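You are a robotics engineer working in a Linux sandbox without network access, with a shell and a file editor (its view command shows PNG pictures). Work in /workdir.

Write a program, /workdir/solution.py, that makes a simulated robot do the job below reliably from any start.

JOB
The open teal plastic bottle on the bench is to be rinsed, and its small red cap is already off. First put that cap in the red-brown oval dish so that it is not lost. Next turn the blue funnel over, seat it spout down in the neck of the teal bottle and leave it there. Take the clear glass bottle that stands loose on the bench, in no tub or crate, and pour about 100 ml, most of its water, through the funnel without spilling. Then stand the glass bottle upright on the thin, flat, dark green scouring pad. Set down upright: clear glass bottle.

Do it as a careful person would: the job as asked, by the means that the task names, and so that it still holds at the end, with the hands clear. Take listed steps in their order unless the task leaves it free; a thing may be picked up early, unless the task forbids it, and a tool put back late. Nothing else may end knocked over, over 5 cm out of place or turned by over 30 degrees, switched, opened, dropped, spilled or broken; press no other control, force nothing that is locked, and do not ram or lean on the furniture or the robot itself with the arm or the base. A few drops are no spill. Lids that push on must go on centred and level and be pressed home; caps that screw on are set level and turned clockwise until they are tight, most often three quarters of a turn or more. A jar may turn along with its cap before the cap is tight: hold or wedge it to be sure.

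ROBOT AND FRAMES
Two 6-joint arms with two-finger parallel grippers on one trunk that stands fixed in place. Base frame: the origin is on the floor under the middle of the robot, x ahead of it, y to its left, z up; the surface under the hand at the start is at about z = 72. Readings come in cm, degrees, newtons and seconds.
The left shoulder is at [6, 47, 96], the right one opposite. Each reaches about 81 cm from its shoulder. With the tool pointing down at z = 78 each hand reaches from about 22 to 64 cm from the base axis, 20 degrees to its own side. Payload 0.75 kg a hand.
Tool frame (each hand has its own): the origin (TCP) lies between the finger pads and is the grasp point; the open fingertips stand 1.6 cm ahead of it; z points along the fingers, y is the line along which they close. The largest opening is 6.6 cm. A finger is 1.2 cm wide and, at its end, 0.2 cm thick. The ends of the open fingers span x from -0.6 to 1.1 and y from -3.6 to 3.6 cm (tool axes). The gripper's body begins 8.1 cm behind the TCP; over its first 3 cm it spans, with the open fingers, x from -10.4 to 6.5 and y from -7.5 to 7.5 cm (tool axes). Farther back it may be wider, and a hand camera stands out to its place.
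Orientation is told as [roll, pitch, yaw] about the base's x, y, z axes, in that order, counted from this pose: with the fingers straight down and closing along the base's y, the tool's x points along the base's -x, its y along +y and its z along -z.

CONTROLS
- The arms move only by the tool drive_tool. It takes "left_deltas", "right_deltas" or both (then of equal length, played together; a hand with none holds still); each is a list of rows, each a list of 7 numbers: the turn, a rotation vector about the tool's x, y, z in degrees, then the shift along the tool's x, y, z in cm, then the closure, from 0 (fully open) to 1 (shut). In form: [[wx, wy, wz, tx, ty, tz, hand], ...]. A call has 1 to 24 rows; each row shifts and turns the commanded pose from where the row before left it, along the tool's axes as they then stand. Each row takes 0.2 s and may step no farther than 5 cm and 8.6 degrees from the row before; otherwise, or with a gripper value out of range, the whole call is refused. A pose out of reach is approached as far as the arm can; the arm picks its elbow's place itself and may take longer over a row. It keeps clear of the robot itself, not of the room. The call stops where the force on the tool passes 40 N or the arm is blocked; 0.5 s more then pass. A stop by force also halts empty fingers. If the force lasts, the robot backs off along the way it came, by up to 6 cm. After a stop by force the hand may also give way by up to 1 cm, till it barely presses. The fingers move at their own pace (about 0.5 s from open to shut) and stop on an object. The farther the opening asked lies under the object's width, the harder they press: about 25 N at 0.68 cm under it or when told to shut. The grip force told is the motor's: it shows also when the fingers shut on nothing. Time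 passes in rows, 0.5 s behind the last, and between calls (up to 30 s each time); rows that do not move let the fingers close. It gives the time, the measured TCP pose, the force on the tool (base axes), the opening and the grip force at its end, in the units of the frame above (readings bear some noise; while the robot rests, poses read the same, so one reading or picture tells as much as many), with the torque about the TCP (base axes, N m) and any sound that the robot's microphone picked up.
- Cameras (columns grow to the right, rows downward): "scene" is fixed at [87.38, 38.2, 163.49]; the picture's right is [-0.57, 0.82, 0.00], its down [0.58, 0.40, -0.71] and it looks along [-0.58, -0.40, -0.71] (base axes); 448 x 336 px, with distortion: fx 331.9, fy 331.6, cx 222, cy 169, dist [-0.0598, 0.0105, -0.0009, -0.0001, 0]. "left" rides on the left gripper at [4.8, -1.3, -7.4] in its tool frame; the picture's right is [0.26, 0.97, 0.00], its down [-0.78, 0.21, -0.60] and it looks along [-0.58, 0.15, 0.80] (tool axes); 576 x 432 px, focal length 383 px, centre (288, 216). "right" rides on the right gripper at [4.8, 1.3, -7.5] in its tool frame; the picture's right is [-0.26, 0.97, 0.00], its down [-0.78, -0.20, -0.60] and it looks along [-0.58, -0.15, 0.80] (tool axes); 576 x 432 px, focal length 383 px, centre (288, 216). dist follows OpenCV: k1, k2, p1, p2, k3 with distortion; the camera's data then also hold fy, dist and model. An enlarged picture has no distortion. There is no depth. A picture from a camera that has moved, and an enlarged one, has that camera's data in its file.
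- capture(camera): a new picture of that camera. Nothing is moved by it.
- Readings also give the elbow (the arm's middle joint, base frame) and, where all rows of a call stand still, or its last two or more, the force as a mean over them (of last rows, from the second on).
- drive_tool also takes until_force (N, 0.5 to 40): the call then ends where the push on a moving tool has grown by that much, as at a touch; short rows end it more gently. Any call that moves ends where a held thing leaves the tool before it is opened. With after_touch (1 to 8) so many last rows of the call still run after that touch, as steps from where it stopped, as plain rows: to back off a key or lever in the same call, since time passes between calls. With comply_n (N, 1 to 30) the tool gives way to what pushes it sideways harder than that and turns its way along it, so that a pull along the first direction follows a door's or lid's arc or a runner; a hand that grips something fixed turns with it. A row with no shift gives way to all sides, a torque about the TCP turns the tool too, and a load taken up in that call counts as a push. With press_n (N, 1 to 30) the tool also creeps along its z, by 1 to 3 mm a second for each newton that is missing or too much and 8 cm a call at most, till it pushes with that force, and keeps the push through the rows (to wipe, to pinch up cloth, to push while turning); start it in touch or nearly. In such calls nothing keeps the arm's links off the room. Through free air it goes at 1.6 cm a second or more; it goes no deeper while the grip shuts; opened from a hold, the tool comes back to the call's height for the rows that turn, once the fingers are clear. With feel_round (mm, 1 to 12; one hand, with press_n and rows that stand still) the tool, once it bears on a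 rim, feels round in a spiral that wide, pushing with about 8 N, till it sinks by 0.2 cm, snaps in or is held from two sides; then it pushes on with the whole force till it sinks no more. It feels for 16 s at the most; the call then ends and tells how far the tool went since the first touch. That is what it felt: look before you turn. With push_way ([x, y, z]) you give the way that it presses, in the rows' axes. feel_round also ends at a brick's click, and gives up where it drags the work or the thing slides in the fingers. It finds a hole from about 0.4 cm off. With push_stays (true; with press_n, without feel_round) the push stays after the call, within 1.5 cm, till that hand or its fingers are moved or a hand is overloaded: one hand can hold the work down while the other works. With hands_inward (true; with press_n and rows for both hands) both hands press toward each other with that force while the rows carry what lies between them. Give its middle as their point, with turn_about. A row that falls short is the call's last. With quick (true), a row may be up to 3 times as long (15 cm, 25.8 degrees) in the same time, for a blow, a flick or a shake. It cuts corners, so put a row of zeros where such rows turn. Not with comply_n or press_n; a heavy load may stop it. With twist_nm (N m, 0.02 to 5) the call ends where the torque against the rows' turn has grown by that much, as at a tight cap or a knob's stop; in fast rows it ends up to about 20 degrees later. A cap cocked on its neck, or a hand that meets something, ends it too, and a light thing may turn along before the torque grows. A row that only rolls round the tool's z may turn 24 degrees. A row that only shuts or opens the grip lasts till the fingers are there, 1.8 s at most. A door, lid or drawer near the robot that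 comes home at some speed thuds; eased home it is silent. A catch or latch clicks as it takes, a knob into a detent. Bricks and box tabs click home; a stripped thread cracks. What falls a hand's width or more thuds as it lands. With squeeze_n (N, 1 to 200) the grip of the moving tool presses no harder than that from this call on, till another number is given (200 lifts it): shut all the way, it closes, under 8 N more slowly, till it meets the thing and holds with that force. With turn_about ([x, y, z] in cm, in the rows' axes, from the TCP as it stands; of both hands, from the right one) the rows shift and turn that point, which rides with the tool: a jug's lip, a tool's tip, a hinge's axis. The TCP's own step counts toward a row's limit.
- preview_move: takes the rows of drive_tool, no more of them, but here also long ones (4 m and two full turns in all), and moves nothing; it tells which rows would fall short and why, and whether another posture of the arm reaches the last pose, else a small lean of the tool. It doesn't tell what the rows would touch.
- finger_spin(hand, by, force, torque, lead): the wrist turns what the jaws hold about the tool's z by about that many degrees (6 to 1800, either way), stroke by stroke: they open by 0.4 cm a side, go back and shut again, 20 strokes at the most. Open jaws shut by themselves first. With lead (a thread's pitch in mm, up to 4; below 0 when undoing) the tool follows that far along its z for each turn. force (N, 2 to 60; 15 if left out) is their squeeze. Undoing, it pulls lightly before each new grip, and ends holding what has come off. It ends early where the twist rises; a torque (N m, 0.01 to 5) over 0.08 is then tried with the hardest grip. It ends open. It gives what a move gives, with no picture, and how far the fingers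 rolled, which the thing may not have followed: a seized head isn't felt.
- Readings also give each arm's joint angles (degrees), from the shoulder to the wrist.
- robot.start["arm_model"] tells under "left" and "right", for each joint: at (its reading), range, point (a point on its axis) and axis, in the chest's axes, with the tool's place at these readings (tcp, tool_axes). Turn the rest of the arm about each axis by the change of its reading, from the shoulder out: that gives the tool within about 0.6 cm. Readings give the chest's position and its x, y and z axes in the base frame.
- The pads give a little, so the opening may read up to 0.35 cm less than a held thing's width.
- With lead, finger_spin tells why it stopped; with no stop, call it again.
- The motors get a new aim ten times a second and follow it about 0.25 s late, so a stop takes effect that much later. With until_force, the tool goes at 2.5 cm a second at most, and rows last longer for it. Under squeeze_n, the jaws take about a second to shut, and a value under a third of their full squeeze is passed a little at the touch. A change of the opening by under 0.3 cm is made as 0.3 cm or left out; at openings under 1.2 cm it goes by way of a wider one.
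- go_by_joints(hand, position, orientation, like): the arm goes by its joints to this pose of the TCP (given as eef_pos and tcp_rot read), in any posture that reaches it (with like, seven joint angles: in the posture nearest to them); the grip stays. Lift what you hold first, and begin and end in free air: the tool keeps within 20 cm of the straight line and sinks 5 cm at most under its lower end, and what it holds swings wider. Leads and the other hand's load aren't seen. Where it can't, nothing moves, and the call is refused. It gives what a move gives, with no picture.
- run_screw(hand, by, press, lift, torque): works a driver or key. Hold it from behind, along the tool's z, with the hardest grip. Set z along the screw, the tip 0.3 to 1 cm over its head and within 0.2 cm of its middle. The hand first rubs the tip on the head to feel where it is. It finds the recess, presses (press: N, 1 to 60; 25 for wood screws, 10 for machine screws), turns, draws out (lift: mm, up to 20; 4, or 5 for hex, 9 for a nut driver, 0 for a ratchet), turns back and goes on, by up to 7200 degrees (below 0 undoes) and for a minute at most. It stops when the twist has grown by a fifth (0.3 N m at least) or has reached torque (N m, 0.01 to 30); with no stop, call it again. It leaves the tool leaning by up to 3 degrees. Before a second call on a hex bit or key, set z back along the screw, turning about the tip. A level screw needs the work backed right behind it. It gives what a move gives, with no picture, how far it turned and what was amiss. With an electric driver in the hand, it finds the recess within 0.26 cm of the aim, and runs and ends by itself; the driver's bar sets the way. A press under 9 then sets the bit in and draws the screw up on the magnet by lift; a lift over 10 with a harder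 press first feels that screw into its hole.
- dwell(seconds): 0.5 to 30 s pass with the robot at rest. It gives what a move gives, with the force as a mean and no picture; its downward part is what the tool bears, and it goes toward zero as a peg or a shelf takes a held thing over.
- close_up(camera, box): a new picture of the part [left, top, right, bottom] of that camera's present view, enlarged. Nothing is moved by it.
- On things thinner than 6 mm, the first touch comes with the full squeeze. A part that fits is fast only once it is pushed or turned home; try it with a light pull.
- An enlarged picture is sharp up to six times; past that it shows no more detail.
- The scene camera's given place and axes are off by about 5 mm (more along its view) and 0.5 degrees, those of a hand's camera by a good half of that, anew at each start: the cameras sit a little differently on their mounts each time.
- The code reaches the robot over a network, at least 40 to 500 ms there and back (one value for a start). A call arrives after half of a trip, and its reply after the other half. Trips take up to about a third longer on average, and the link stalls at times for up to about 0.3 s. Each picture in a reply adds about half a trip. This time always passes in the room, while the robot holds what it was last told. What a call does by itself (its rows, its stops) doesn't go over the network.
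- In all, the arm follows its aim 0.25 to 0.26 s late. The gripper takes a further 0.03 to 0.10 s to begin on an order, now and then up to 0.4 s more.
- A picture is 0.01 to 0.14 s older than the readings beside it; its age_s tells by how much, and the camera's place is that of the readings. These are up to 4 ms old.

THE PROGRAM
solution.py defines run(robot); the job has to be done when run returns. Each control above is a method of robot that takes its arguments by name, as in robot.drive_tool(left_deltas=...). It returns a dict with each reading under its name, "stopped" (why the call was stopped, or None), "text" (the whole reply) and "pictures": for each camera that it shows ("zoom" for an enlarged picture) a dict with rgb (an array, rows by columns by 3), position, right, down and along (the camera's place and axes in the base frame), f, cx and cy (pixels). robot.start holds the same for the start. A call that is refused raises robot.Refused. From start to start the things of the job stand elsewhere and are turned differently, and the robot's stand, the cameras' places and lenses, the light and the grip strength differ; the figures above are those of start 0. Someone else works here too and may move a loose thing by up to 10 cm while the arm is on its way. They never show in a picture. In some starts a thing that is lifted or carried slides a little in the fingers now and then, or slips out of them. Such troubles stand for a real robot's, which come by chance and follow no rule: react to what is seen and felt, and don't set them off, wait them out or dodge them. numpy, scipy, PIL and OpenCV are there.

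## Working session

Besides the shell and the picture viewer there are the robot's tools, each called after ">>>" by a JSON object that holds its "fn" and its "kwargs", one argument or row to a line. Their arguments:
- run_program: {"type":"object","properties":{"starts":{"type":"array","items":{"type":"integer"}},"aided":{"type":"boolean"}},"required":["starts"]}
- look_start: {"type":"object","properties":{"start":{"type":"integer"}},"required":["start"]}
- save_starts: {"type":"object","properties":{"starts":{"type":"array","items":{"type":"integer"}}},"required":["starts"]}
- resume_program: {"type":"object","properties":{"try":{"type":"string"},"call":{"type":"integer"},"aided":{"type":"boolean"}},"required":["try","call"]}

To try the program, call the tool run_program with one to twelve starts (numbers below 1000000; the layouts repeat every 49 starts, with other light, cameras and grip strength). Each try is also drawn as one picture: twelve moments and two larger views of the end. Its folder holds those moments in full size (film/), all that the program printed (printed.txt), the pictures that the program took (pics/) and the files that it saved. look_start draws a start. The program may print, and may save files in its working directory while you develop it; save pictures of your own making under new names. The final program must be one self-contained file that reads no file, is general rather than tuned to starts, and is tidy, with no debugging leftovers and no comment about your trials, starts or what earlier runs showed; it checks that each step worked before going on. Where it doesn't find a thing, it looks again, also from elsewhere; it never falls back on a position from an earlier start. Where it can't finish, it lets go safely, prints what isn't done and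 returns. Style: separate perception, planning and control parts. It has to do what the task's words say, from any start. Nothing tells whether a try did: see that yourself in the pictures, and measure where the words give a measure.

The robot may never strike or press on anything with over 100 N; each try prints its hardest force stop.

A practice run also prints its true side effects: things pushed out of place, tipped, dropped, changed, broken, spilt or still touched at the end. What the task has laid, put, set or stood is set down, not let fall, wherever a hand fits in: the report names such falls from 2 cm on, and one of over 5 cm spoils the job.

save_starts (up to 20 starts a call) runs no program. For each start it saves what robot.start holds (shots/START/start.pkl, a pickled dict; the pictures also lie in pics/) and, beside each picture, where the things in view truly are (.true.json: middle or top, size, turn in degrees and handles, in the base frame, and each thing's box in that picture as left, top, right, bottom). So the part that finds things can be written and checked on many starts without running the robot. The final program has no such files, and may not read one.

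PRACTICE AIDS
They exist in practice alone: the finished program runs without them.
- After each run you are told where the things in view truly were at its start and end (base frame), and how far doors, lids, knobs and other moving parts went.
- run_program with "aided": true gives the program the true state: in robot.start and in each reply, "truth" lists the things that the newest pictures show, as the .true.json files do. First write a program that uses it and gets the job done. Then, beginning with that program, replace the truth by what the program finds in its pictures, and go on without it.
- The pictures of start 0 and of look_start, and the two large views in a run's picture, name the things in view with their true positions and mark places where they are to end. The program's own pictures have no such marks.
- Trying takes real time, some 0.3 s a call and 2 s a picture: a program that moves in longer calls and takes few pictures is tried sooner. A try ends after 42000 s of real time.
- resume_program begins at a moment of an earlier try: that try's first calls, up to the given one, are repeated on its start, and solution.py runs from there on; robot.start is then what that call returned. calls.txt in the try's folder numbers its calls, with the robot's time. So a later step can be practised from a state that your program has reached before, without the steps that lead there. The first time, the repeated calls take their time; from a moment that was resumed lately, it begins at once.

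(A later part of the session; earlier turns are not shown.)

```bash
cd /workdir && cat src/arm.py src/look.py src/hook.py
```

```text
# ========================================================================================================================
# Control
# ========================================================================================================================

class Stopped(Exception):
    """An arm's move was cut short."""

    def __init__(self, arm, why):
        super().__init__(why)
        self.arm = arm


class FellShort(Stopped):
    """The arm could not take a pose on its way."""


class Dropped(Stopped):
    """The thing in the hand is gone."""


class Arm:
    """One arm: follows paths by rows, and trims out the sag and stiction that its readings show."""

    PLAY = np.array([0.12, 0.8, 0.35, 0.1, 0.2, 0.1])  # degrees by which friction holds a joint off its aim
    OPENING = 6.6

    def __init__(self, robot, side):
        self.robot, self.side = robot, side
        self.kin = Kinematics(robot.start["arm_model"][side], np.array(robot.start["chest position"]))
        self._read(robot.start)
        self.mount = inverse(self.pose) @ View(robot.start["pictures"][side]).frame
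        self.command, self.closure = self.pose.copy(), 0.0
        self.sag = np.zeros(6)  # degrees by which the joints lie off their aims, friction aside
        self.load, self.hold = None, None  # the thing in the hand, and its pose in the tool's frame
        self.width = 0.0  # the gap of the fingers on that thing
        self.ahead = []  # postures that it is planned to take

    @property
    def grip_height(self):
        """How far above its foot the load is held."""
        return inverse(self.hold)[2, 3]

    def _read(self, reply):
        self.pose = pose_from_reading(reply[self.side + "_eef_pos"], reply[self.side + "_tcp_rot"])
        self.q = np.array(reply[self.side + "_joint angles"])[Kinematics.JOINTS]
        self.gap = reply[self.side + "_finger_gap"]
        self.time = reply["time"]

    def _aim(self):
        """The joint angles that the present command stands for."""
        q = self.kin.nearest(self.command, self.q, margin=-20.0)
        return self.q if q is None or np.abs(q - self.q).max() > 12 else q

    def _drive(self, poses, closures=None, **options):
        """Send one row for each pose, and raise Stopped if the arm does not get through them."""
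        rows, before = [], self.command
        for k, T in enumerate(poses):
            step, before = inverse(before) @ T, T
            closure = self.closure if closures is None else closures[k]
            rows.append([float(a) for a in (*rotvec(step[:3, :3]), *step[:3, 3], closure)])
        for k in range(0, len(rows), 24):
            reply = self.robot.drive_tool(**{self.side + "_deltas": rows[k:k + 24]}, **options)
            self._read(reply)
            last = min(k + 24, len(rows)) - 1
            self.command, self.closure = poses[last], rows[last][6]
            short = "out of reach" in reply["text"]
            if reply["stopped"] or short:
                self.command = self.kin.forward(self.q - short * self.sag)
            if self.load and self.closure == 1.0 and self.gap < 0.5 * self.width:
                raise Dropped(self, f"the {self.load.name} slipped out of the hand")
            if reply["stopped"]:
                raise Stopped(self, reply["stopped"])
            if short:
                raise FellShort(self, "a pose was out of reach")
        lag = self.q - self._aim()
        self.sag = np.clip(self.sag, lag - self.PLAY, lag + self.PLAY)

    def follow(self, path, speed=3.0, **options):
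        """Run through joint waypoints, at most `speed` cm a row, with a soft start and end."""
        corners = np.vstack([self._aim(), path])
        fine = np.vstack([np.linspace(a, b, 2 + int(np.abs(b - a).max() / 0.5)) for a, b in zip(corners, corners[1:])])
        _, _, tcp, R = self.kin.frames(fine)
        shift = np.linalg.norm(np.diff(tcp, axis=0), axis=1)
        twist = np.degrees(np.linalg.norm(np.diff(R, axis=0), axis=(1, 2)) / np.sqrt(2))
        joint = np.abs(np.diff(fine, axis=0)).max(axis=1)
        run = np.r_[0, np.cumsum(np.maximum(np.maximum(shift, twist / 2.2), joint / 2.5) / speed + 1e-9)]
        count = int(np.ceil(run[-1]))
        pace = np.ones(count) if count < 3 else np.r_[0.3, 0.7, np.ones(count - 2), 0.7, 0.3]
        marks = np.cumsum(pace) / pace.sum() * run[-1]
        joints = np.stack([np.interp(marks, run, column) for column in fine.T], -1)
        first, *others = (self.kin.forward(q) for q in joints)
        self._drive(straight(self.command, first, 2.8) + others, **options)

    def _step(self, poses, speed, rise=True, **options):
        """Run through poses with each joint led by its friction. Without `rise`, the shoulder is not asked to lift."""
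        path, q = [], self.q
        for T in poses:
            goal = self.kin.nearest(T, q, margin=0.0)
            if goal is None or np.abs(goal - q).max() > 60:
                raise FellShort(self, "a pose is out of reach")
            goal[1] = goal[1] if rise else max(goal[1], q[1])
            need, q = goal - q, goal
            lead = np.where(np.abs(need) > 0.12, np.sign(need) * self.PLAY - self.sag, self._aim() - self.q)
            path.append(goal + np.clip(lead, -4, 4))
        was = self.q
        self.follow(path, speed, **options)
        went = self.q - was
        self.sag = np.where(went * np.sign(need) > 0.25, self.q - self._aim() + np.sign(went) * self.PLAY, self.sag)

    def glide(self, T, speed=1.5, within=0.2, stride=3.0, **options):
        """Go straight to T, by the readings and not just by the command."""
        poses = straight(self.pose, T, stride / 2)
        for k in range(0, len(poses), 2):
            self._step(poses[k:k + 2], speed, **options)
        for _ in range(4):
            shift, twist = distance(self.pose, T)
            if shift < within and twist < 7 * within:
                break
            self._step([T], speed, **options)

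    def shift(self, by, speed=1.5, within=1.0, **options):
        self.glide(shifted(self.pose, by), speed, within, **options)

    def sink(self, T, **options):
        """Go down to T in short steps, and ease off where the tool is held up; returns the height that is left.

        It goes by the tool's progress, because friction in the joints feigns a touch in the force."""
        heights, sags = [np.inf, np.inf, self.pose[2, 3] - T[2, 3]], []
        while 0.3 < heights[-1] < heights[-3] - 0.25:
            sags.append(self.sag)
            self._step([shifted(T, max(heights[-1] - 0.8, 0) * UP)], 0.5, **options)
            heights.append(self.pose[2, 3] - T[2, 3])
        if heights[-1] > 0.3:
            self.sag = sags[-2]
            self.follow([self.q - self.sag], 0.5)
        return heights[-1]

    def set_opening(self, *widths, **options):
        closures = [float(np.clip(1 - width / self.OPENING, 0, 1)) for width in widths]
        self._drive([self.command] * len(widths), closures, **options)

    def wait(self, seconds):
        self._drive([self.command] * max(1, round(seconds / 0.2)))
class Failed(Exception):
    """A step that cannot be done."""


class Missed(Exception):
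    """A step that did not come off and may be tried again."""


class Station:
    """The two arms with their cameras, and the room as these have shown it."""

    LOOKOUTS = {"left": [(40, 20), (46, 42), (48, 5), (30, 30), (57, 26), (32, 0)],
                "right": [(44, -20), (46, -42), (52, -6), (30, -32), (58, -28), (32, -8)]}

    def __init__(self, robot):
        self.robot, self.room = robot, Room()
        self.left, self.right = Arm(robot, "left"), Arm(robot, "right")
        self.other = {self.left: self.right, self.right: self.left}
        self.planner = {arm: Planner(arm, other, self.room) for arm, other in self.other.items()}
        self.scene = View(robot.start["pictures"]["scene"])
        self.standing = list(THINGS)

    def hand_view(self, arm, past_load=False):
        picture = self.robot.capture(camera=arm.side)["pictures"][arm.side]
        screens = [apply(arm.pose, body) for body in finger_bodies(arm.gap)]
        if past_load and arm.load:
            screens += [apply(arm.pose @ arm.hold, body) for body in arm.load.patch.bodies]
        return View(picture, arm, screens)

    def scene_view(self):
        return View(self.robot.capture(camera="scene")["pictures"]["scene"])

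    def scene_close_up(self, point, half):
        """An enlarged view of about `half` cm round a point."""
        u, v = self.scene.project(point)
        high = np.clip(half * self.scene.f / np.linalg.norm(point - self.scene.eye), 30, self.scene.height / 2)
        wide = high * self.scene.width / self.scene.height
        u, v = np.clip(u, wide, self.scene.width - wide), np.clip(v, high, self.scene.height - high)
        box = [int(a) for a in (u - wide, v - high, u + wide, v + high)]
        return View(self.robot.close_up(camera="scene", box=box)["pictures"]["zoom"])

    def take_in(self, view):
        """Update the room from a view; returns the sightings."""
        found = {}
        for thing in self.standing:
            seen = spot(view, thing, self.room.haunts(thing))
            if seen:
                found[thing] = seen
                self.room.note(thing, seen)
                for body in thing.patch.bodies:
                    view.screen(apply(seen.T, body), 1)
        return found

    @staticmethod
    def go(arm, planning, speed=3.0):
        """Travel as `planning` lays out from where the arm is; returns the plan's label, or None if there is no way."""
        for _ in range(4):
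            plan = planning()
            if plan is None:
                return None
            with suppress(FellShort):
                if np.abs(arm.q - plan.path).max() > 1.5:
                    arm.follow(plan.path, speed)
                if np.abs(arm.q - plan.path[-1]).max() < 25:
                    arm.ahead = list(plan.line[:0:-1 - len(plan.line) // 8])
                    return plan.label
        raise Stopped(arm, "the planned posture was not reached")

    def visit(self, arm, options):
        """Travel to the best of some poses for the empty or idle hand; False if there is no way."""
        return self.go(arm, lambda: self.planner[arm].choose(options, fine=False)) is not None

    def rest(self, arm):
        """Take an empty hand out of the way, to its own side."""
        if arm.load is None and all(distance(arm.pose, T)[0] > 3 for T in rest_poses(arm)):
            self.visit(arm, [(0, [T], T) for T in rest_poses(arm)])

    def aim(self, arm, points, best_range, best_dip, skip, tried, apart=10):
        """Bring a hand's camera to a view of some points, `apart` cm or more from the poses tried, and add it to these."""
        options = self.planner[arm].viewpoints(points, best_range, best_dip, skip)
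        reached = self.visit(arm, [o for o in options if all(distance(o[2], T)[0] > apart for T in tried)])
        tried.append(arm.pose)
        return reached

    def look_out(self, arm, number):
        """Take a high view of one part of the bench."""
        options = self.planner[arm].viewpoints([[*self.LOOKOUTS[arm.side][number], BENCH]], 52, 95)
        self.visit(arm, [o for o in options if o[2][2, 3] > TALL + 3])
        return self.hand_view(arm)

    def survey(self):
        """Find the things, and the parts of the bench to keep away from."""
        views = [self.look_out(arm, number) for number in (0, 1) for arm in self.other] + [self.scene_view()]
        for view in views:
            self.take_in(view)
        for thing in THINGS:
            if thing not in self.room.poses:
                views += self.hunt(thing)
        self.room.set_clutter(find_clutter(views, Room.CELLS, self.room.poses))

    def hunt(self, thing):
        """Search the whole bench for a thing with the free hands; returns the views taken."""
        self.room.doubts[thing] = 200.0
        views = []
        for number, arm in product((2, 3, 4, 5, 0, 1), self.other):
            if arm.load is None:
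                views.append(self.look_out(arm, number))
                if thing in self.take_in(views[-1]):
                    return views
        raise Failed(f"the {thing.name} cannot be found")

    def inspect(self, arm, thing):
        """Find a thing afresh from close by."""
        tried = []
        for attempt in range(5):
            if attempt == 3:
                self.hunt(thing)
            elif attempt:
                self.take_in(self.scene_view())
            self.rest(self.other[arm])
            T = self.room.poses[thing]
            points = apply(T, thing.patch.outline(np.eye(4), apply(inverse(T), arm.kin.shoulder), 12)[0])
            if self.aim(arm, points, 40 if attempt in (1, 2) else 32, 75, [thing], tried):
                seen = self.take_in(self.hand_view(arm, past_load=True)).get(thing)
                if seen:
                    self.room.doubts[thing] = max(self.room.doubts[thing], seen.doubt)
                    self.room.note(thing, seen)
                    return
        raise Failed(f"the {thing.name} cannot be made out")

    def look_at_load(self, arm):
        """See how the load lies in the fingers now; returns the view and the load's pose."""
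        view = self.hand_view(arm)
        slide = slide_seen(view, arm.load, arm.pose @ arm.hold, arm.gap)
        if slide is None:  # it has slid far, and as far as its neck if the fingers have closed further
            slide = (16.0 if arm.gap < arm.width - 0.8 else 11.0) - arm.grip_height
        arm.hold = arm.hold @ pose(np.eye(3), -slide * UP)
        return view, arm.pose @ arm.hold

    def measure(self, observer, first, second, earlier=()):
        """The offset from a point on one thing to a point on another, as offset_between gives it."""
        middle = (apply(first[1], 5 * UP) + apply(*second[1:])) / 2
        return offset_between([self.hand_view(observer), self.scene_close_up(middle, 20), *earlier], first, second, 4.5)

    def observe(self, arm, errand, tried, apart=10):
        """Bring the other hand to a view of the load and its goal."""
        held, place = apply(arm.pose @ arm.hold, 5 * UP), apply(self.room.poses[errand.target], errand.goal)
        points = np.linspace(held, place + 0.3 * (place - held), 5)
        return self.aim(self.other[arm], points, 14 + np.linalg.norm(points[-1] - points[0]), 65, [errand.target], tried, apart)

    def relate(self, arm, errand, earlier=(), support=0.0):
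        """Measure with the other hand from the load to its goal, and move the target to match; returns the offset or None.

        With a `support`, that hand itself has to see so much of the target."""
        held, there = arm.pose @ arm.hold, self.room.poses[errand.target]
        offset = self.measure(self.other[arm], (arm.load, held, errand.point), (errand.target, there, errand.goal), earlier)
        if not offset or support and not any(seen.view.hand and seen.support > support for _, seen in offset.pairs):
            return None
        self.room.shift(errand.target, apply(held, errand.point) + offset.vector - apply(there, errand.goal), 1.5)
        return offset

    def find_anew(self, thing, *observers):
        """Search for a thing round its believed place, in any turn, with the scene camera and these hands' present views."""
        self.room.shift(thing, 0.0, 6.0)
        for view in [self.hand_view(arm) for arm in observers] + [self.scene_view()]:
            self.take_in(view)

    def seen_again(self, thing, seen, within, moved=0.0):
        """Whether the camera of a sighting, which has stood still since, shows the thing at that place, or `moved` from it."""
        T = shifted(seen.T, moved)
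        again = track(self.hand_view(seen.view.hand) if seen.view.hand else self.scene_close_up(T[:3, 3], 28), thing, T, 1.0)
        return again is not None and distance(again.T, T)[0] < within * max(seen.range / 35, 1.0)

# ---- development hook (not in the final program)
import pickle as _pk, time as _tm
np.set_printoptions(precision=2, suppress=True, linewidth=200)
_LOG = []; _VIEWS = []; _ROBOT = [None]; _NAMES = {CAP: 'lid', DISH: 'soap dish', FUNNEL: 'funnel', BOTTLE: 'thick bleach bottle', GLASS: 'dirty bottle', PAD: 'scouring pad'}
_out = open('trace.txt', 'w')
_print = print
def print(*a):
    _print(*a, file=_out, flush=True)
    if str(a[0])[:1] not in ' [' and not str(a[0]).startswith(('SOUND', 'STOP')): _print(' '.join(map(str, a))[:90])
class _Spy:
    def __init__(s, r): s.r = r; s.start = r.start; s.Refused = r.Refused; s.n = 0; s.t = 0; s.truth = r.start.get('truth')
    def __getattr__(s, name):
        def call(**k):
            rep = getattr(s.r, name)(**k); s.n += 1; s.t = rep.get('time', s.t); s.text = rep.get('text', '')
            if name == 'drive_tool':
                d = 'left' if 'left_deltas' in k else 'right'; _LOG.append((s.n, d, rep[d + '_joint angles'], rep[d + '_ft_force'], rep[d + '_ft_torque'], rep['stopped'], len(k[d + '_deltas']), rep[d + '_finger_gap']))
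            if rep.get('truth'): s.truth = rep['truth']
            if rep.get('stopped'): print('STOP', s.n, rep['stopped'][:75], *[(k, rep[k + '_eef_pos'], rep[k + '_ft_force'], rep[k + '_joint angles']) for k in ('left', 'right') if k + ' hand' in rep['stopped']])
            if 'sound' in rep and rep['sound']: print('SOUND', s.n, rep['sound'])
            return rep
        return call
_vinit = View.__init__
def _init(self, picture, hand=None, screens=()):
    _vinit(self, picture, hand, screens); self.id = len(_VIEWS); r = _ROBOT[0]
    _VIEWS.append(dict(pic={k: (cv2.imencode('.png', np.ascontiguousarray(v, np.uint8))[1] if k == 'rgb' else v) for k, v in picture.items()}, cam=hand.side if hand else 'scene', screens=list(screens), call=r.n, truth=r.truth,
                       T=hand.pose.copy() if hand else None, gap=hand.gap if hand else None, hold=hand.hold if hand else None, seen=[]))
View.__init__ = _init
def _wrap(f):
    def g(view, thing, *a, **k):
        s = f(view, thing, *a, **k); V = _VIEWS[view.id]
        V['seen'].append((f.__name__, thing.name, None if s is None else s.T, None if s is None else s.support, a[0] if f.__name__ == 'track' else None))
        if s is not None:
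            err = ''
            for t in V['truth'] or []:
                if t['name'] == _NAMES.get(thing) and f.__name__ == 'spot': err = f"err {s.T[:2, 3] - np.array(t['centre'][:2]) + (about_z(t['yaw'])[:2, 0] if thing is FUNNEL else 0)}"
            print(f"  v{view.id} c{V['call']} {V['cam']} {f.__name__} {thing.name}: {s.T[:3, 3]} ax {s.T[:3, 2]} sup {s.support:.2f} vis {s.in_view:.2f} {err}")
        elif f.__name__ == 'track': print(f"  v{view.id} c{V['call']} {V['cam']} track {thing.name}: NONE")
        return s
    return g
spot = _wrap(spot); track = _wrap(track)
_tih = slide_seen
def slide_seen(view, thing, T, gap):
    s = _tih(view, thing, T, gap); V = _VIEWS[view.id]; V['seen'].append(('hand', thing.name, None if s is None else T @ pose(np.eye(3), -s * UP), 1, T))
    print(f"  v{view.id} c{V['call']} in hand {thing.name}: height {view.hand.grip_height:.2f} slide", s if s is None else round(s, 2), 'gap', view.hand.gap); return s
_rw = water_surface
def water_surface(view, T, *a):
    r = _rw(view, T, *a); print(f'  WATER v{view.id} tilt {lean(T):.1f}', r and f'V {water_volume(*r):.1f} misread {np.degrees(np.arccos(r[0][2])) - lean(T):.1f}'); return r
_rt = righting
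def righting(offset):
    R = _rt(offset); print('  RIGHTING', np.round(rotvec(R), 1)); return R
_cid = cap_in_dish
def cap_in_dish(view, dish):
    s = _cid(view, dish); print('  cap in dish', s and (apply(inverse(dish), s.T[:3, 3]), round(s.support, 2))); return s
_ob = offset_between
def offset_between(views, a, b, spread):
    r = _ob(views, a, b, spread); print('  OFFSET', a[0].name, '->', b[0].name, r and r[0], 'expected', apply(*b[1:]) - apply(*a[1:])); return r
_tip = Job.tip
def _tp(job, yaw, tilt, *a, **k):
    _tip(job, yaw, tilt, *a, **k)
    if tilt > 85 or tilt == 0: print('  PROBE', 'peak' if tilt else 'upright', f'true tilt {lean(job.right.pose @ job.right.hold) + job.gauge.misread:.1f} left {job.water_left or 0:.1f} wanted {job.water_wanted or 0:.1f} misread {job.gauge.misread:.1f} bias {job.gauge.bias:.2f}')
Job.tip = _tp
_sink = Arm.sink
def _sk(self, T, **k):
    n = len(_LOG); r = _sink(self, T, **k)
    print(f'  SINK left {r:.2f}', 'foot z %.1f' % (self.pose @ self.hold)[2, 3], 'z/Fz', *['%.1f/%.0f' % (self.kin.forward(np.array(e[2])[Kinematics.JOINTS])[2, 3], e[3][2]) for e in _LOG[n:]]); return r
Arm.sink = _sk
def _trace(cls, name):
    f = getattr(cls, name)
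    def g(self, *a, **k):
        r = _ROBOT[0]; print(f'[{r.t:.0f}s c{r.n}] {name}', *[getattr(x, 'side', getattr(getattr(x, 'thing', x), 'name', '')) for x in a]); return f(self, *a, **k)
    setattr(cls, name, g)
for _n in ('survey', 'hunt', 'inspect', 'pick', 'close_in', 'let_go', 'cap_into_dish', 'seat_funnel', 'pour', 'stand_glass', 'line_up', 'recover', 'set_down','hand_over','find_anew'):
    if hasattr(Job, _n): _trace(Job, _n)
_choose = Planner.choose; _DEPTH = [0]
def _ch(self, options, skip=(), *a, **k):
    t = _tm.process_time(); _DEPTH[0] += 1; p = _choose(self, options, skip, *a, **k); _DEPTH[0] -= 1
    if not _DEPTH[0]: print('  plan', self.arm.side, *(p and (f'{p.cost:.1f}', np.round(p.path[-1]), np.round(self.gaps(p.path[-1], skip), 1)) or [None]), f'{_tm.process_time() - t:.1f}s')
    return p
Planner.choose = _ch
_st = Station.seen_again
def _still(self, thing, *a):
    r = _st(self, thing, *a); print('  still there', r, a[1:]); return r
Station.seen_again = _still
_fol = Arm.follow
def _follow(self, path, speed=3.0, **k):
    q0 = self.q.copy()
    try: _fol(self, path, speed, **k)
    finally:
        if np.abs(self.q - path[-1]).max() > 12: print('  OFFPATH', self.side, np.round(q0), '->', np.round(path).tolist(), 'got', np.round(self.q), 'off', np.round(distance(self.pose, self.command), 1), _ROBOT[0].text[:300].replace('\n', ' | '))
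Arm.follow = _follow
_run = run; _JOB = []
_jinit = Job.__init__
def _ji(self, robot): _JOB.append(self); _jinit(self, robot)
Job.__init__ = _ji
def run(robot):
    _ROBOT[0] = _Spy(robot)
    try:
        _run(_ROBOT[0]); job = _JOB[0]
        if job.water_left is not None and job.right.load is None and job.left.load is None:
            T = job.room.poses[GLASS]
            for a in (job.right, job.left):
                if job.aim(a, [apply(T, 2 * UP)], 18, 60, [], []):
                    v = job.hand_view(a); _VIEWS[v.id].update(tag='end', glass=T); job.rest(a); break
    finally:
        _pk.dump(dict(views=_VIEWS, free=_JOB[0].room.free, extra=_LOG), open('views.pkl', 'wb')); _out.close()
```

```bash
cd /workdir && cut -c1-220 runs/048_start332/trace.txt | sed -n 1,170p
```

```text
[0s c0] survey
  plan left 2.0 [ 44.  -5.  82.  -0. 108.  -1.] [46.  28.4 39.7 30.   3.7] 0.1s
  plan right 1.9 [ 46.   8.  66.   3. 110.  32.] [46.  28.3 39.7 31.4  3.7] 0.0s
  plan left 1.9 [ 12. -11.  88.  -0. 108.  -3.] [46.  45.7 39.7 32.2  3.7] 0.1s
  plan right 1.9 [ 21.  -4.  81.   3. 107.  36.] [46.  46.  39.7 33.2  3.7] 0.1s
  v3 c2 left spot funnel: [51.06 10.87 70.94] ax [ 0.01 -0.03  1.  ] sup 0.89 vis 1.00 
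  v3 c2 left spot oval dish: [30.61 19.07 71.97] ax [-0.02 -0.03  1.  ] sup 0.92 vis 0.93 
  v3 c2 left spot red cap: [35.8   5.77 72.33] ax [-0.01 -0.02  1.  ] sup 0.97 vis 0.75 
  v3 c2 left spot scouring pad: [ 64.21 -15.6   70.6 ] ax [-0.03  0.03  1.  ] sup 0.99 vis 1.00 
  v4 c4 right spot teal bottle: [ 40.49 -15.04  71.67] ax [ 0.02 -0.02  1.  ] sup 0.77 vis 1.00 
  v4 c4 right spot scouring pad: [ 64.2  -13.25  73.06] ax [0.06 0.06 1.  ] sup 0.99 vis 1.00 
  v7 c9 scene spot teal bottle: [ 41.28 -15.14  71.94] ax [0. 0. 1.] sup 0.79 vis 1.00 
  v7 c9 scene spot funnel: [51.17 12.34 71.92] ax [-0.  0.  1.] sup 0.80 vis 1.00 
  v7 c9 scene spot oval dish: [30.65 18.89 71.83] ax [-0.01  0.    1.  ] sup 0.81 vis 1.00 
  v7 c9 scene spot red cap: [37.14  5.68 71.97] ax [ 0. -0.  1.] sup 1.00 vis 1.00 
[14s c9] hunt glass bottle
  plan left 3.7 [ 38. -13.  80.   4. 104. -20.] [41.2 46.  45.  35.1  9. ] 0.0s
  v8 c11 left spot funnel: [51.54 11.57 70.92] ax [-0.   -0.04  1.  ] sup 0.88 vis 1.00 
  v8 c11 left spot red cap: [36.41  6.42 71.94] ax [-0.02 -0.03  1.  ] sup 0.92 vis 1.00 
  v8 c11 left spot scouring pad: [ 64.79 -14.74  70.49] ax [-0.04  0.02  1.  ] sup 0.99 vis 1.00 
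  plan right 3.8 [ 63.  -1.  67.  -6. 105.  31.] [23.8 29.7 45.  34.4  9. ] 0.0s
  v9 c13 right spot teal bottle: [ 40.02 -15.22  71.93] ax [ 0.02 -0.02  1.  ] sup 0.59 vis 1.00 
  v9 c13 right spot funnel: [51.18 13.13 70.57] ax [ 0.02 -0.02  1.  ] sup 0.95 vis 0.66 
  v9 c13 right spot oval dish: [33.31 19.67 70.82] ax [0.01 0.03 1.  ] sup 0.68 vis 0.58 
  v9 c13 right spot red cap: [36.18  5.71 72.05] ax [ 0.03 -0.01  1.  ] sup 0.93 vis 1.00 
  v9 c13 right spot scouring pad: [ 63.88 -13.16  72.46] ax [0.05 0.06 1.  ] sup 1.00 vis 0.84 
  plan left 1.9 [ 49. -16.  92. -20. 109. -77.] [39.6 31.8 41.6 31.4  5.6] 0.1s
  v10 c15 left spot oval dish: [29.75 19.52 71.79] ax [ 0.   -0.04  1.  ] sup 0.96 vis 1.00 
  v10 c15 left spot red cap: [35.13  6.31 71.76] ax [-0.01 -0.02  1.  ] sup 0.93 vis 1.00 
  plan right 1.9 [ 58.  -7.  73.   5. 114.  91.] [26.7 35.1 45.4 34.4  9.4] 0.1s
  v11 c17 right spot glass bottle: [ 30.37 -19.72  72.  ] ax [ 0. -0.  1.] sup 0.46 vis 1.00 
[35s c17] cap_into_dish
[35s c17] inspect left oval dish
  plan right 0.9 [  0. -11.  78.   0. 112.   0.] [31.1 46.  44.5 37.3 25.1] 0.0s
  plan left 0.8 [ 24. -13. 131.  17.  56. -74.] [18.2 46.  19.2 11.8 12.7] 0.3s
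  v12 c20 left spot teal bottle: [ 37.4  -16.49  70.58] ax [-0.02 -0.01  1.  ] sup 0.75 vis 0.76 
  v12 c20 left spot glass bottle: [ 27.11 -19.81  70.58] ax [-0. -0.  1.] sup 0.95 vis 1.00 
  v12 c20 left spot oval dish: [30.06 18.45 71.43] ax [-0.01  0.01  1.  ] sup 0.74 vis 0.93 
  v12 c20 left spot red cap: [35.    5.28 71.49] ax [-0.02 -0.    1.  ] sup 0.84 vis 1.00 
  plan left 1.2 [  0. -11.  78.   0. 112.   0.] [46.  46.  44.5 37.3  9.5] 0.0s
  plan left 5.5 [53. 40. 71. -0. 69. -7.] [ 8.5 44.6 11.  15.3 25.1] 1.5s
  plan right None 0.1s
[48s c21] pick left red cap
[48s c21] inspect left red cap
  plan left 0.9 [ 53.   2. 116.   3.  47.  -9.] [15.8 46.  18.8 11.4 25.3] 0.2s
  v13 c23 left spot teal bottle: [ 39.61 -17.07  70.92] ax [-0.04  0.    1.  ] sup 0.69 vis 0.55 
  v13 c23 left spot red cap: [36.64  5.05 71.94] ax [-0.03 -0.04  1.  ] sup 0.99 vis 1.00 
  v13 c23 left spot scouring pad: [ 65.08 -17.02  71.14] ax [-0.03  0.01  1.  ] sup 0.99 vis 1.00 
  plan left 5.2 [54. 40. 71. -0. 69. -6.] [ 7.9 44.  11.  14.9 25.4] 1.7s
[59s c24] close_in left red cap   
  v14 c26 left track red cap: [37.22  5.18 72.16] ax [-0.   -0.04  1.  ] sup 0.97 vis 1.00 
  v15 c29 left track red cap: [37.13  5.13 72.26] ax [ 0.   -0.02  1.  ] sup 0.93 vis 1.00 
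  v16 c41 in hand red cap: height 2.39 slide 0.0 gap 3.48
  plan left 3.7 [ 50.  16. 113.   0.  51. -10.] [16.9 46.   9.3  9.8 23.9] 0.1s
  plan left 3.7 [ 50.  16. 113.   0.  51. -10.] [16.9 46.   9.3  9.8 23.9] 0.1s
  v17 c43 in hand red cap: height 2.39 slide 0.0 gap 3.48
  v18 c44 left track oval dish: [30.91 18.2  72.15] ax [-0.03 -0.03  1.  ] sup 0.95 vis 0.27 
[90s c47] let_go left  
  v19 c54 left track oval dish: [30.71 18.35 71.9 ] ax [ 0.   -0.02  1.  ] sup 0.79 vis 0.64 
  cap in dish (array([-0.54, -0.3 ,  0.65]), np.float64(0.98))
[98s c54] seat_funnel
  plan left 0.9 [  0. -11.  78.   0. 112.   0.] [46.  46.  44.5 37.3  9.5] 0.0s
  plan left 4.2 [ 23.  43. 133. -28. -81.   2.] [ 5.3 46.   4.3 10.6 11.1] 1.5s
  plan right None 0.0s
[103s c55] pick left funnel
[103s c55] inspect left funnel
  plan left 0.7 [ 38.   7. 102.   2.  56.  -8.] [16.4 46.  22.3 22.5 18.8] 0.2s
  v20 c57 left spot funnel: [51.34 11.41 71.26] ax [-0.02 -0.04  1.  ] sup 0.93 vis 1.00 
  v20 c57 left spot scouring pad: [ 64.2  -15.31  70.56] ax [-0.03 -0.    1.  ] sup 0.97 vis 0.81 
  plan left 3.7 [ 24.  43. 132. -26. -80.   2.] [ 5.1 46.   4.3 10.7 11.8] 1.5s
[116s c58] close_in left funnel   
STOP 60 stopped in row 2 (left hand): the force on the tool passed its limit at 42  ('left', [44.75, 20.5, 84.59], [-1.9, 1.6, 1.2], [23.8, 40.5, 0.0, 131.6, -25.8, -81.2, 4.6])
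The left arm stopped: stopped in row 2 (left hand): the force on the tool passed its limit at 42 N (the readings are from after the stop); the commanded pose is now the measured one.
[118s c60] recover 
[125s c64] seat_funnel
  plan left 2.4 [  0. -11.  78.   0. 112.   0.] [46.  46.  44.5 37.3  9.5] 0.0s
  plan left 4.2 [ 24.  43. 132. -26. -80.   2.] [ 5.1 46.   4.3 10.7 11.8] 1.3s
  plan right None 0.0s
[134s c66] pick left funnel
[134s c66] inspect left funnel
  plan left 0.7 [ 39.   8. 101.   2.  56.  -7.] [16.5 46.  22.3 22.6 19.5] 0.2s
  v21 c68 left spot scouring pad: [ 64.51 -15.47  70.43] ax [-0.04  0.    1.  ] sup 0.96 vis 0.86 
  v22 c69 scene spot teal bottle: [ 41.24 -15.19  71.93] ax [0.   0.01 1.  ] sup 0.80 vis 1.00 
  v22 c69 scene spot funnel: [40.57 22.34 71.87] ax [-0.  0.  1.] sup 0.89 vis 1.00 
  v22 c69 scene spot oval dish: [26.64 20.09 71.78] ax [-0.01  0.    1.  ] sup 0.87 vis 0.92 
  plan left 0.4 [ 37. -32. 131.   2.  66.  -9.] [23.  46.  27.  16.7 14.7] 0.2s
  v23 c71 left spot funnel: [41.28 21.07 70.91] ax [ 0.01 -0.04  1.  ] sup 0.78 vis 1.00 
  v23 c71 left spot scouring pad: [ 63.75 -16.01  70.35] ax [-0.03 -0.01  1.  ] sup 0.97 vis 1.00 
  plan left 6.5 [  7.  41. 157. -42. -93. -12.] [ 7.4 46.   5.7  1.8  7.3] 0.5s
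  OFFPATH left [ 39. -32. 131.   1.  66.  -6.] -> [[39.0, -32.0, 131.0, 1.0, 66.0, -6.0], [7.0, 20.0, 161.0, -43.0, -81.0, -1.0], [7.0, 41.0, 157.0, -42.0, -93.0, -12.0]] got [ 25. -10. 144. -36.   2.  13.] off [1.  1.2]
  plan left 4.3 [ -4.  38. 149. -63. -83.  -6.] [ 8.3 46.   5.7  5.7  5.9] 0.4s
[151s c73] close_in left funnel   
  v24 c75 left track funnel: [40.72 20.62 71.68] ax [-0.05 -0.03  1.  ] sup 0.88 vis 0.35 
  v25 c78 left track funnel: [41.16 20.43 71.79] ax [-0.06 -0.04  1.  ] sup 0.85 vis 0.43 
  v26 c81 left track funnel: [41.51 20.62 71.75] ax [-0.07 -0.06  1.  ] sup 0.85 vis 0.46 
  v27 c83 left track funnel: [41.3  21.21 71.64] ax [-0.08 -0.06  0.99] sup 0.85 vis 0.46 
  v28 c92 in hand funnel: height 8.64 slide 4.97 gap 1.1
[172s c92] set_down left 
  v29 c93 in hand funnel: height 13.61 slide -0.01 gap 1.1
STOP 101 stopped in row 2 (left hand): the force on the tool passed its limit at 40  ('left', [41.59, 21.03, 84.11], [-0.5, 0.7, -1.1], [19.1, 35.9, 0.0, 135.0, -42.1, -74.3, 5.8])
The left arm stopped: stopped in row 2 (left hand): the force on the tool passed its limit at 40 N (the readings are from after the stop); the commanded pose is now the measured one.
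[183s c101] recover 
STOP 103 stopped in row 6 (left hand): the held thing left the tool; the commanded p ('left', [41.62, 20.96, 90.25], [-1.9, 0.5, 0.0], [19.3, 22.3, 0.0, 137.5, -44.5, -66.1, 13.8])
[187s c103] seat_funnel
  v30 c104 in hand funnel: height 13.60 slide None gap 0.0
[187s c104] set_down left 
  v31 c105 in hand funnel: height 16.00 slide None gap 0.0
The left arm stopped: the funnel slipped out of the hand.
[190s c106] recover 
[190s c106] let_go left 
[197s c111] seat_funnel
  plan left 4.3 [  0. -11.  78.   0. 112.   0.] [39.5 46.  44.5 37.3  9.5] 0.1s
  plan left 6.4 [  6.  40. 156. -43. -92. -12.] [ 7.4 46.   5.7  1.9  7.3] 0.5s
  plan right None 0.0s
[205s c113] pick left funnel
[205s c113] inspect left funnel
  plan left 0.8 [ 38. -15. 131.   3.  50.  -9.] [15.2 46.  20.8 13.7 15.3] 0.3s
  v32 c115 left spot scouring pad: [ 63.67 -16.35  70.35] ax [-0.03 -0.01  1.  ] sup 0.98 vis 1.00 
  v32 c115 left spot funnel: [41.76 20.11 71.26] ax [-0.01 -0.04  1.  ] sup 0.80 vis 1.00 
  plan left 5.5 [ 10.  40. 156. -39. -92. -10.] [ 7.  46.   5.7  2.2  8.3] 0.7s
[216s c116] close_in left funnel   
  v33 c118 left track funnel: [41.04 19.64 71.78] ax [-0.02 -0.03  1.  ] sup 0.88 vis 0.37 
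  v34 c121 left track funnel: [41.79 19.35 71.89] ax [-0.03 -0.05  1.  ] sup 0.85 vis 0.43 
  v35 c124 left track funnel: [41.84 19.57 71.91] ax [-0.04 -0.05  1.  ] sup 0.85 vis 0.45 
  v36 c126 left track funnel: [41.82 20.   71.78] ax [-0.05 -0.06  1.  ] sup 0.80 vis 0.46 
  v37 c135 in hand funnel: height 8.65 slide -0.1 gap 1.44
  plan left 1.5 [  55.   42.   68.  -37.  -37. -145.] [13.8 21.6 22.9 23.9 25.8] 0.1s
[237s c135] line_up left funnel 
  plan left 1.5 [  55.   42.   68.  -37.  -37. -145.] [13.8 21.6 22.9 23.9 25.8] 0.1s
  v38 c138 in hand funnel: height 8.54 slide -0.08 gap 1.44
  plan right 0.5 [ 44. -22.  92.   0.  85.  -1.] [21.3 10.4 44.5 34.5 37.9] 0.1s
  v39 c140 right track funnel: [ 42.77 -13.99 116.  ] ax [-0.11  0.01 -0.99] sup 0.85 vis 1.00 
  v39 c140 right track teal bottle: [ 40.67 -14.38  71.33] ax [ 0.03 -0.02  1.  ] sup 1.00 vis 0.45 
  v40 c141 scene track funnel: [ 42.18 -13.41 115.55] ax [-0.07 -0.02 -1.  ] sup 0.85 vis 1.00 
  v40 c141 scene track teal bottle: [ 41.14 -15.14  71.7 ] ax [0. 0. 1.] sup 0.78 vis 0.74 
  OFFSET funnel -> teal bottle [-0.31 -1.43 -7.11] expected [-0.15 -0.27 -6.67]
  v41 c148 right track funnel: [ 42.44 -15.18 112.64] ax [-0.09  0.02 -1.  ] sup 0.73 vis 1.00 
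  v41 c148 right track teal bottle: [ 40.53 -14.46  71.58] ax [ 0.03 -0.02  1.  ] sup 0.98 vis 0.45 
  v42 c149 scene track funnel: [ 42.48 -14.67 112.53] ax [-0.09 -0.02 -1.  ] sup 0.88 vis 1.00 
  v42 c149 scene track teal bottle: [ 41.69 -15.18  72.13] ax [0. 0. 1.] sup 0.77 vis 0.82 
  OFFSET funnel -> teal bottle [-0.17 -0.17 -3.85] expected [-0.12 -0.08 -3.78]
  SINK left 0.08 foot z 108.8 z/Fz 102.7/6 101.8/2 101.2/4 100.4/5
  v43 c159 right track funnel: [ 42.37 -15.25 109.09] ax [-0.1   0.01 -0.99] sup 0.67 vis 1.00 
  still there True (0.85, array([-0.06, -0.15, -3.57]))
  v44 c160 right track teal bottle: [ 40.65 -14.45  71.51] ax [ 0.02 -0.02  1.  ] sup 0.93 vis 0.44 
  still there True (1.5,)
[275s c160] let_go left         
  plan left 2.9 [  0. -11.  78.   0. 112.   0.] [45.9 46.  44.5 37.3  9.5] 0.1s
  v45 c169 right track funnel: [ 41.66 -15.2  105.15] ax [-0.1  -0.01 -1.  ] sup 0.79 vis 1.00 
  v45 c169 right track teal bottle: [ 40.63 -14.39  71.59] ax [ 0.02 -0.02  1.  ] sup 0.91 vis 0.44 
  v46 c170 scene track funnel: [ 41.71 -14.96 104.97] ax [-0.08 -0.03 -1.  ] sup 0.80 vis 1.00 
  v46 c170 scene track teal bottle: [ 41.14 -15.15  71.7 ] ax [-0.  0.  1.] sup 0.77 vis 1.00 
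  OFFSET funnel -> teal bottle [0.46 0.23 3.66] expected [-0.    0.    3.75]
[304s c170] pour
[304s c170] find_anew teal bottle
  v47 c171 scene spot teal bottle: [ 41.28 -15.14  72.02] ax [-0.  0.  1.] sup 0.71 vis 1.00 
  plan right 0.5 [  0. -22.  88.   0. 113.   0.] [27.9 46.  44.5 35.1 29. ] 0.0s
  plan right 5.5 [  -7.   37.  135. -110.  -72.    8.] [12.6 46.   4.4  6.4 23.5] 1.3s
[309s c172] pick right glass bottle
[309s c172] inspect right glass bottle
  plan right 0.9 [ 50. -39. 144.   3.  60. -11.] [11.9 46.  22.2 11.2 39.4] 0.3s
  v48 c174 right spot glass bottle: [ 31.04 -19.59  72.31] ax [ 0.03 -0.01  1.  ] sup 0.89 vis 1.00 
  plan right 7.4 [ -9.  37. 149. -87. -70.  -6.] [13.5 46.   4.4  2.9 26.9] 1.0s
[320s c175] close_in right glass bottle   
  v49 c177 right track glass bottle: [ 32.59 -20.38  72.36] ax [ 0.01 -0.    1.  ] sup 0.93 vis 1.00 
  v50 c180 right track glass bottle: [ 32.57 -20.32  72.47] ax [ 0. -0.  1.] sup 0.93 vis 1.00 
  v51 c183 right track glass bottle: [ 32.41 -20.15  72.53] ax [ 0.01 -0.    1.  ] sup 0.90 vis 0.78 
  v52 c194 in hand glass bottle: height 7.89 slide 0.02 gap 5.28
  plan right 3.0 [  12.   10.   82. -114.  -51.  105.] [ 9.1 46.  36.1 37.5 17.8] 0.1s
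[342s c194] line_up right glass bottle 
```

```bash
cd /workdir && ls runs/048_start332 runs/048_start332/film | head -50; cat runs/048_start332/calls.txt | sed -n 20,70p | cut -c1-200
```

```text
runs/048_start332:
calls.txt
film
film.png
pics
printed.txt
solution.py
trace.txt
views.pkl

runs/048_start332/film:
00_0s.png
01_22s.png
02_65s.png
03_90s.png
04_116s.png
05_140s.png
06_202s.png
07_257s.png
08_305s.png
09_381s.png
10_516s.png
11_589s.png
20 42.3 s capture
21 48.2 s drive_tool
22 54.4 s drive_tool
23 54.5 s capture
24 59.2 s drive_tool
25 60.0 s drive_tool
26 60.2 s capture
27 62.1 s drive_tool
28 63.1 s drive_tool
29 63.3 s capture
30 64.3 s drive_tool
31 65.2 s drive_tool
32 67.1 s drive_tool
33 68.8 s drive_tool
34 69.8 s drive_tool
35 70.7 s drive_tool
36 72.8 s drive_tool
37 73.9 s drive_tool
38 76.6 s drive_tool
39 79.1 s drive_tool
40 80.8 s drive_tool
41 80.9 s capture
42 84.3 s drive_tool
43 84.4 s capture
44 84.8 s capture
45 86.9 s drive_tool
46 88.5 s drive_tool
47 90.4 s drive_tool
48 91.9 s drive_tool
49 93.6 s drive_tool
50 95.3 s drive_tool
51 96.4 s drive_tool
52 97.2 s drive_tool
53 98.3 s drive_tool
54 98.5 s capture
55 103.3 s drive_tool
56 109.2 s drive_tool
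57 109.3 s capture
58 116.1 s drive_tool
59 117.2 s drive_tool
60 118.4 s drive_tool
61 119.3 s drive_tool
62 121.2 s drive_tool
63 122.8 s drive_tool
64 124.7 s drive_tool
65 130.3 s drive_tool
66 133.8 s drive_tool
67 139.2 s drive_tool
68 139.4 s capture
69 139.9 s capture
70 143.3 s drive_tool
```

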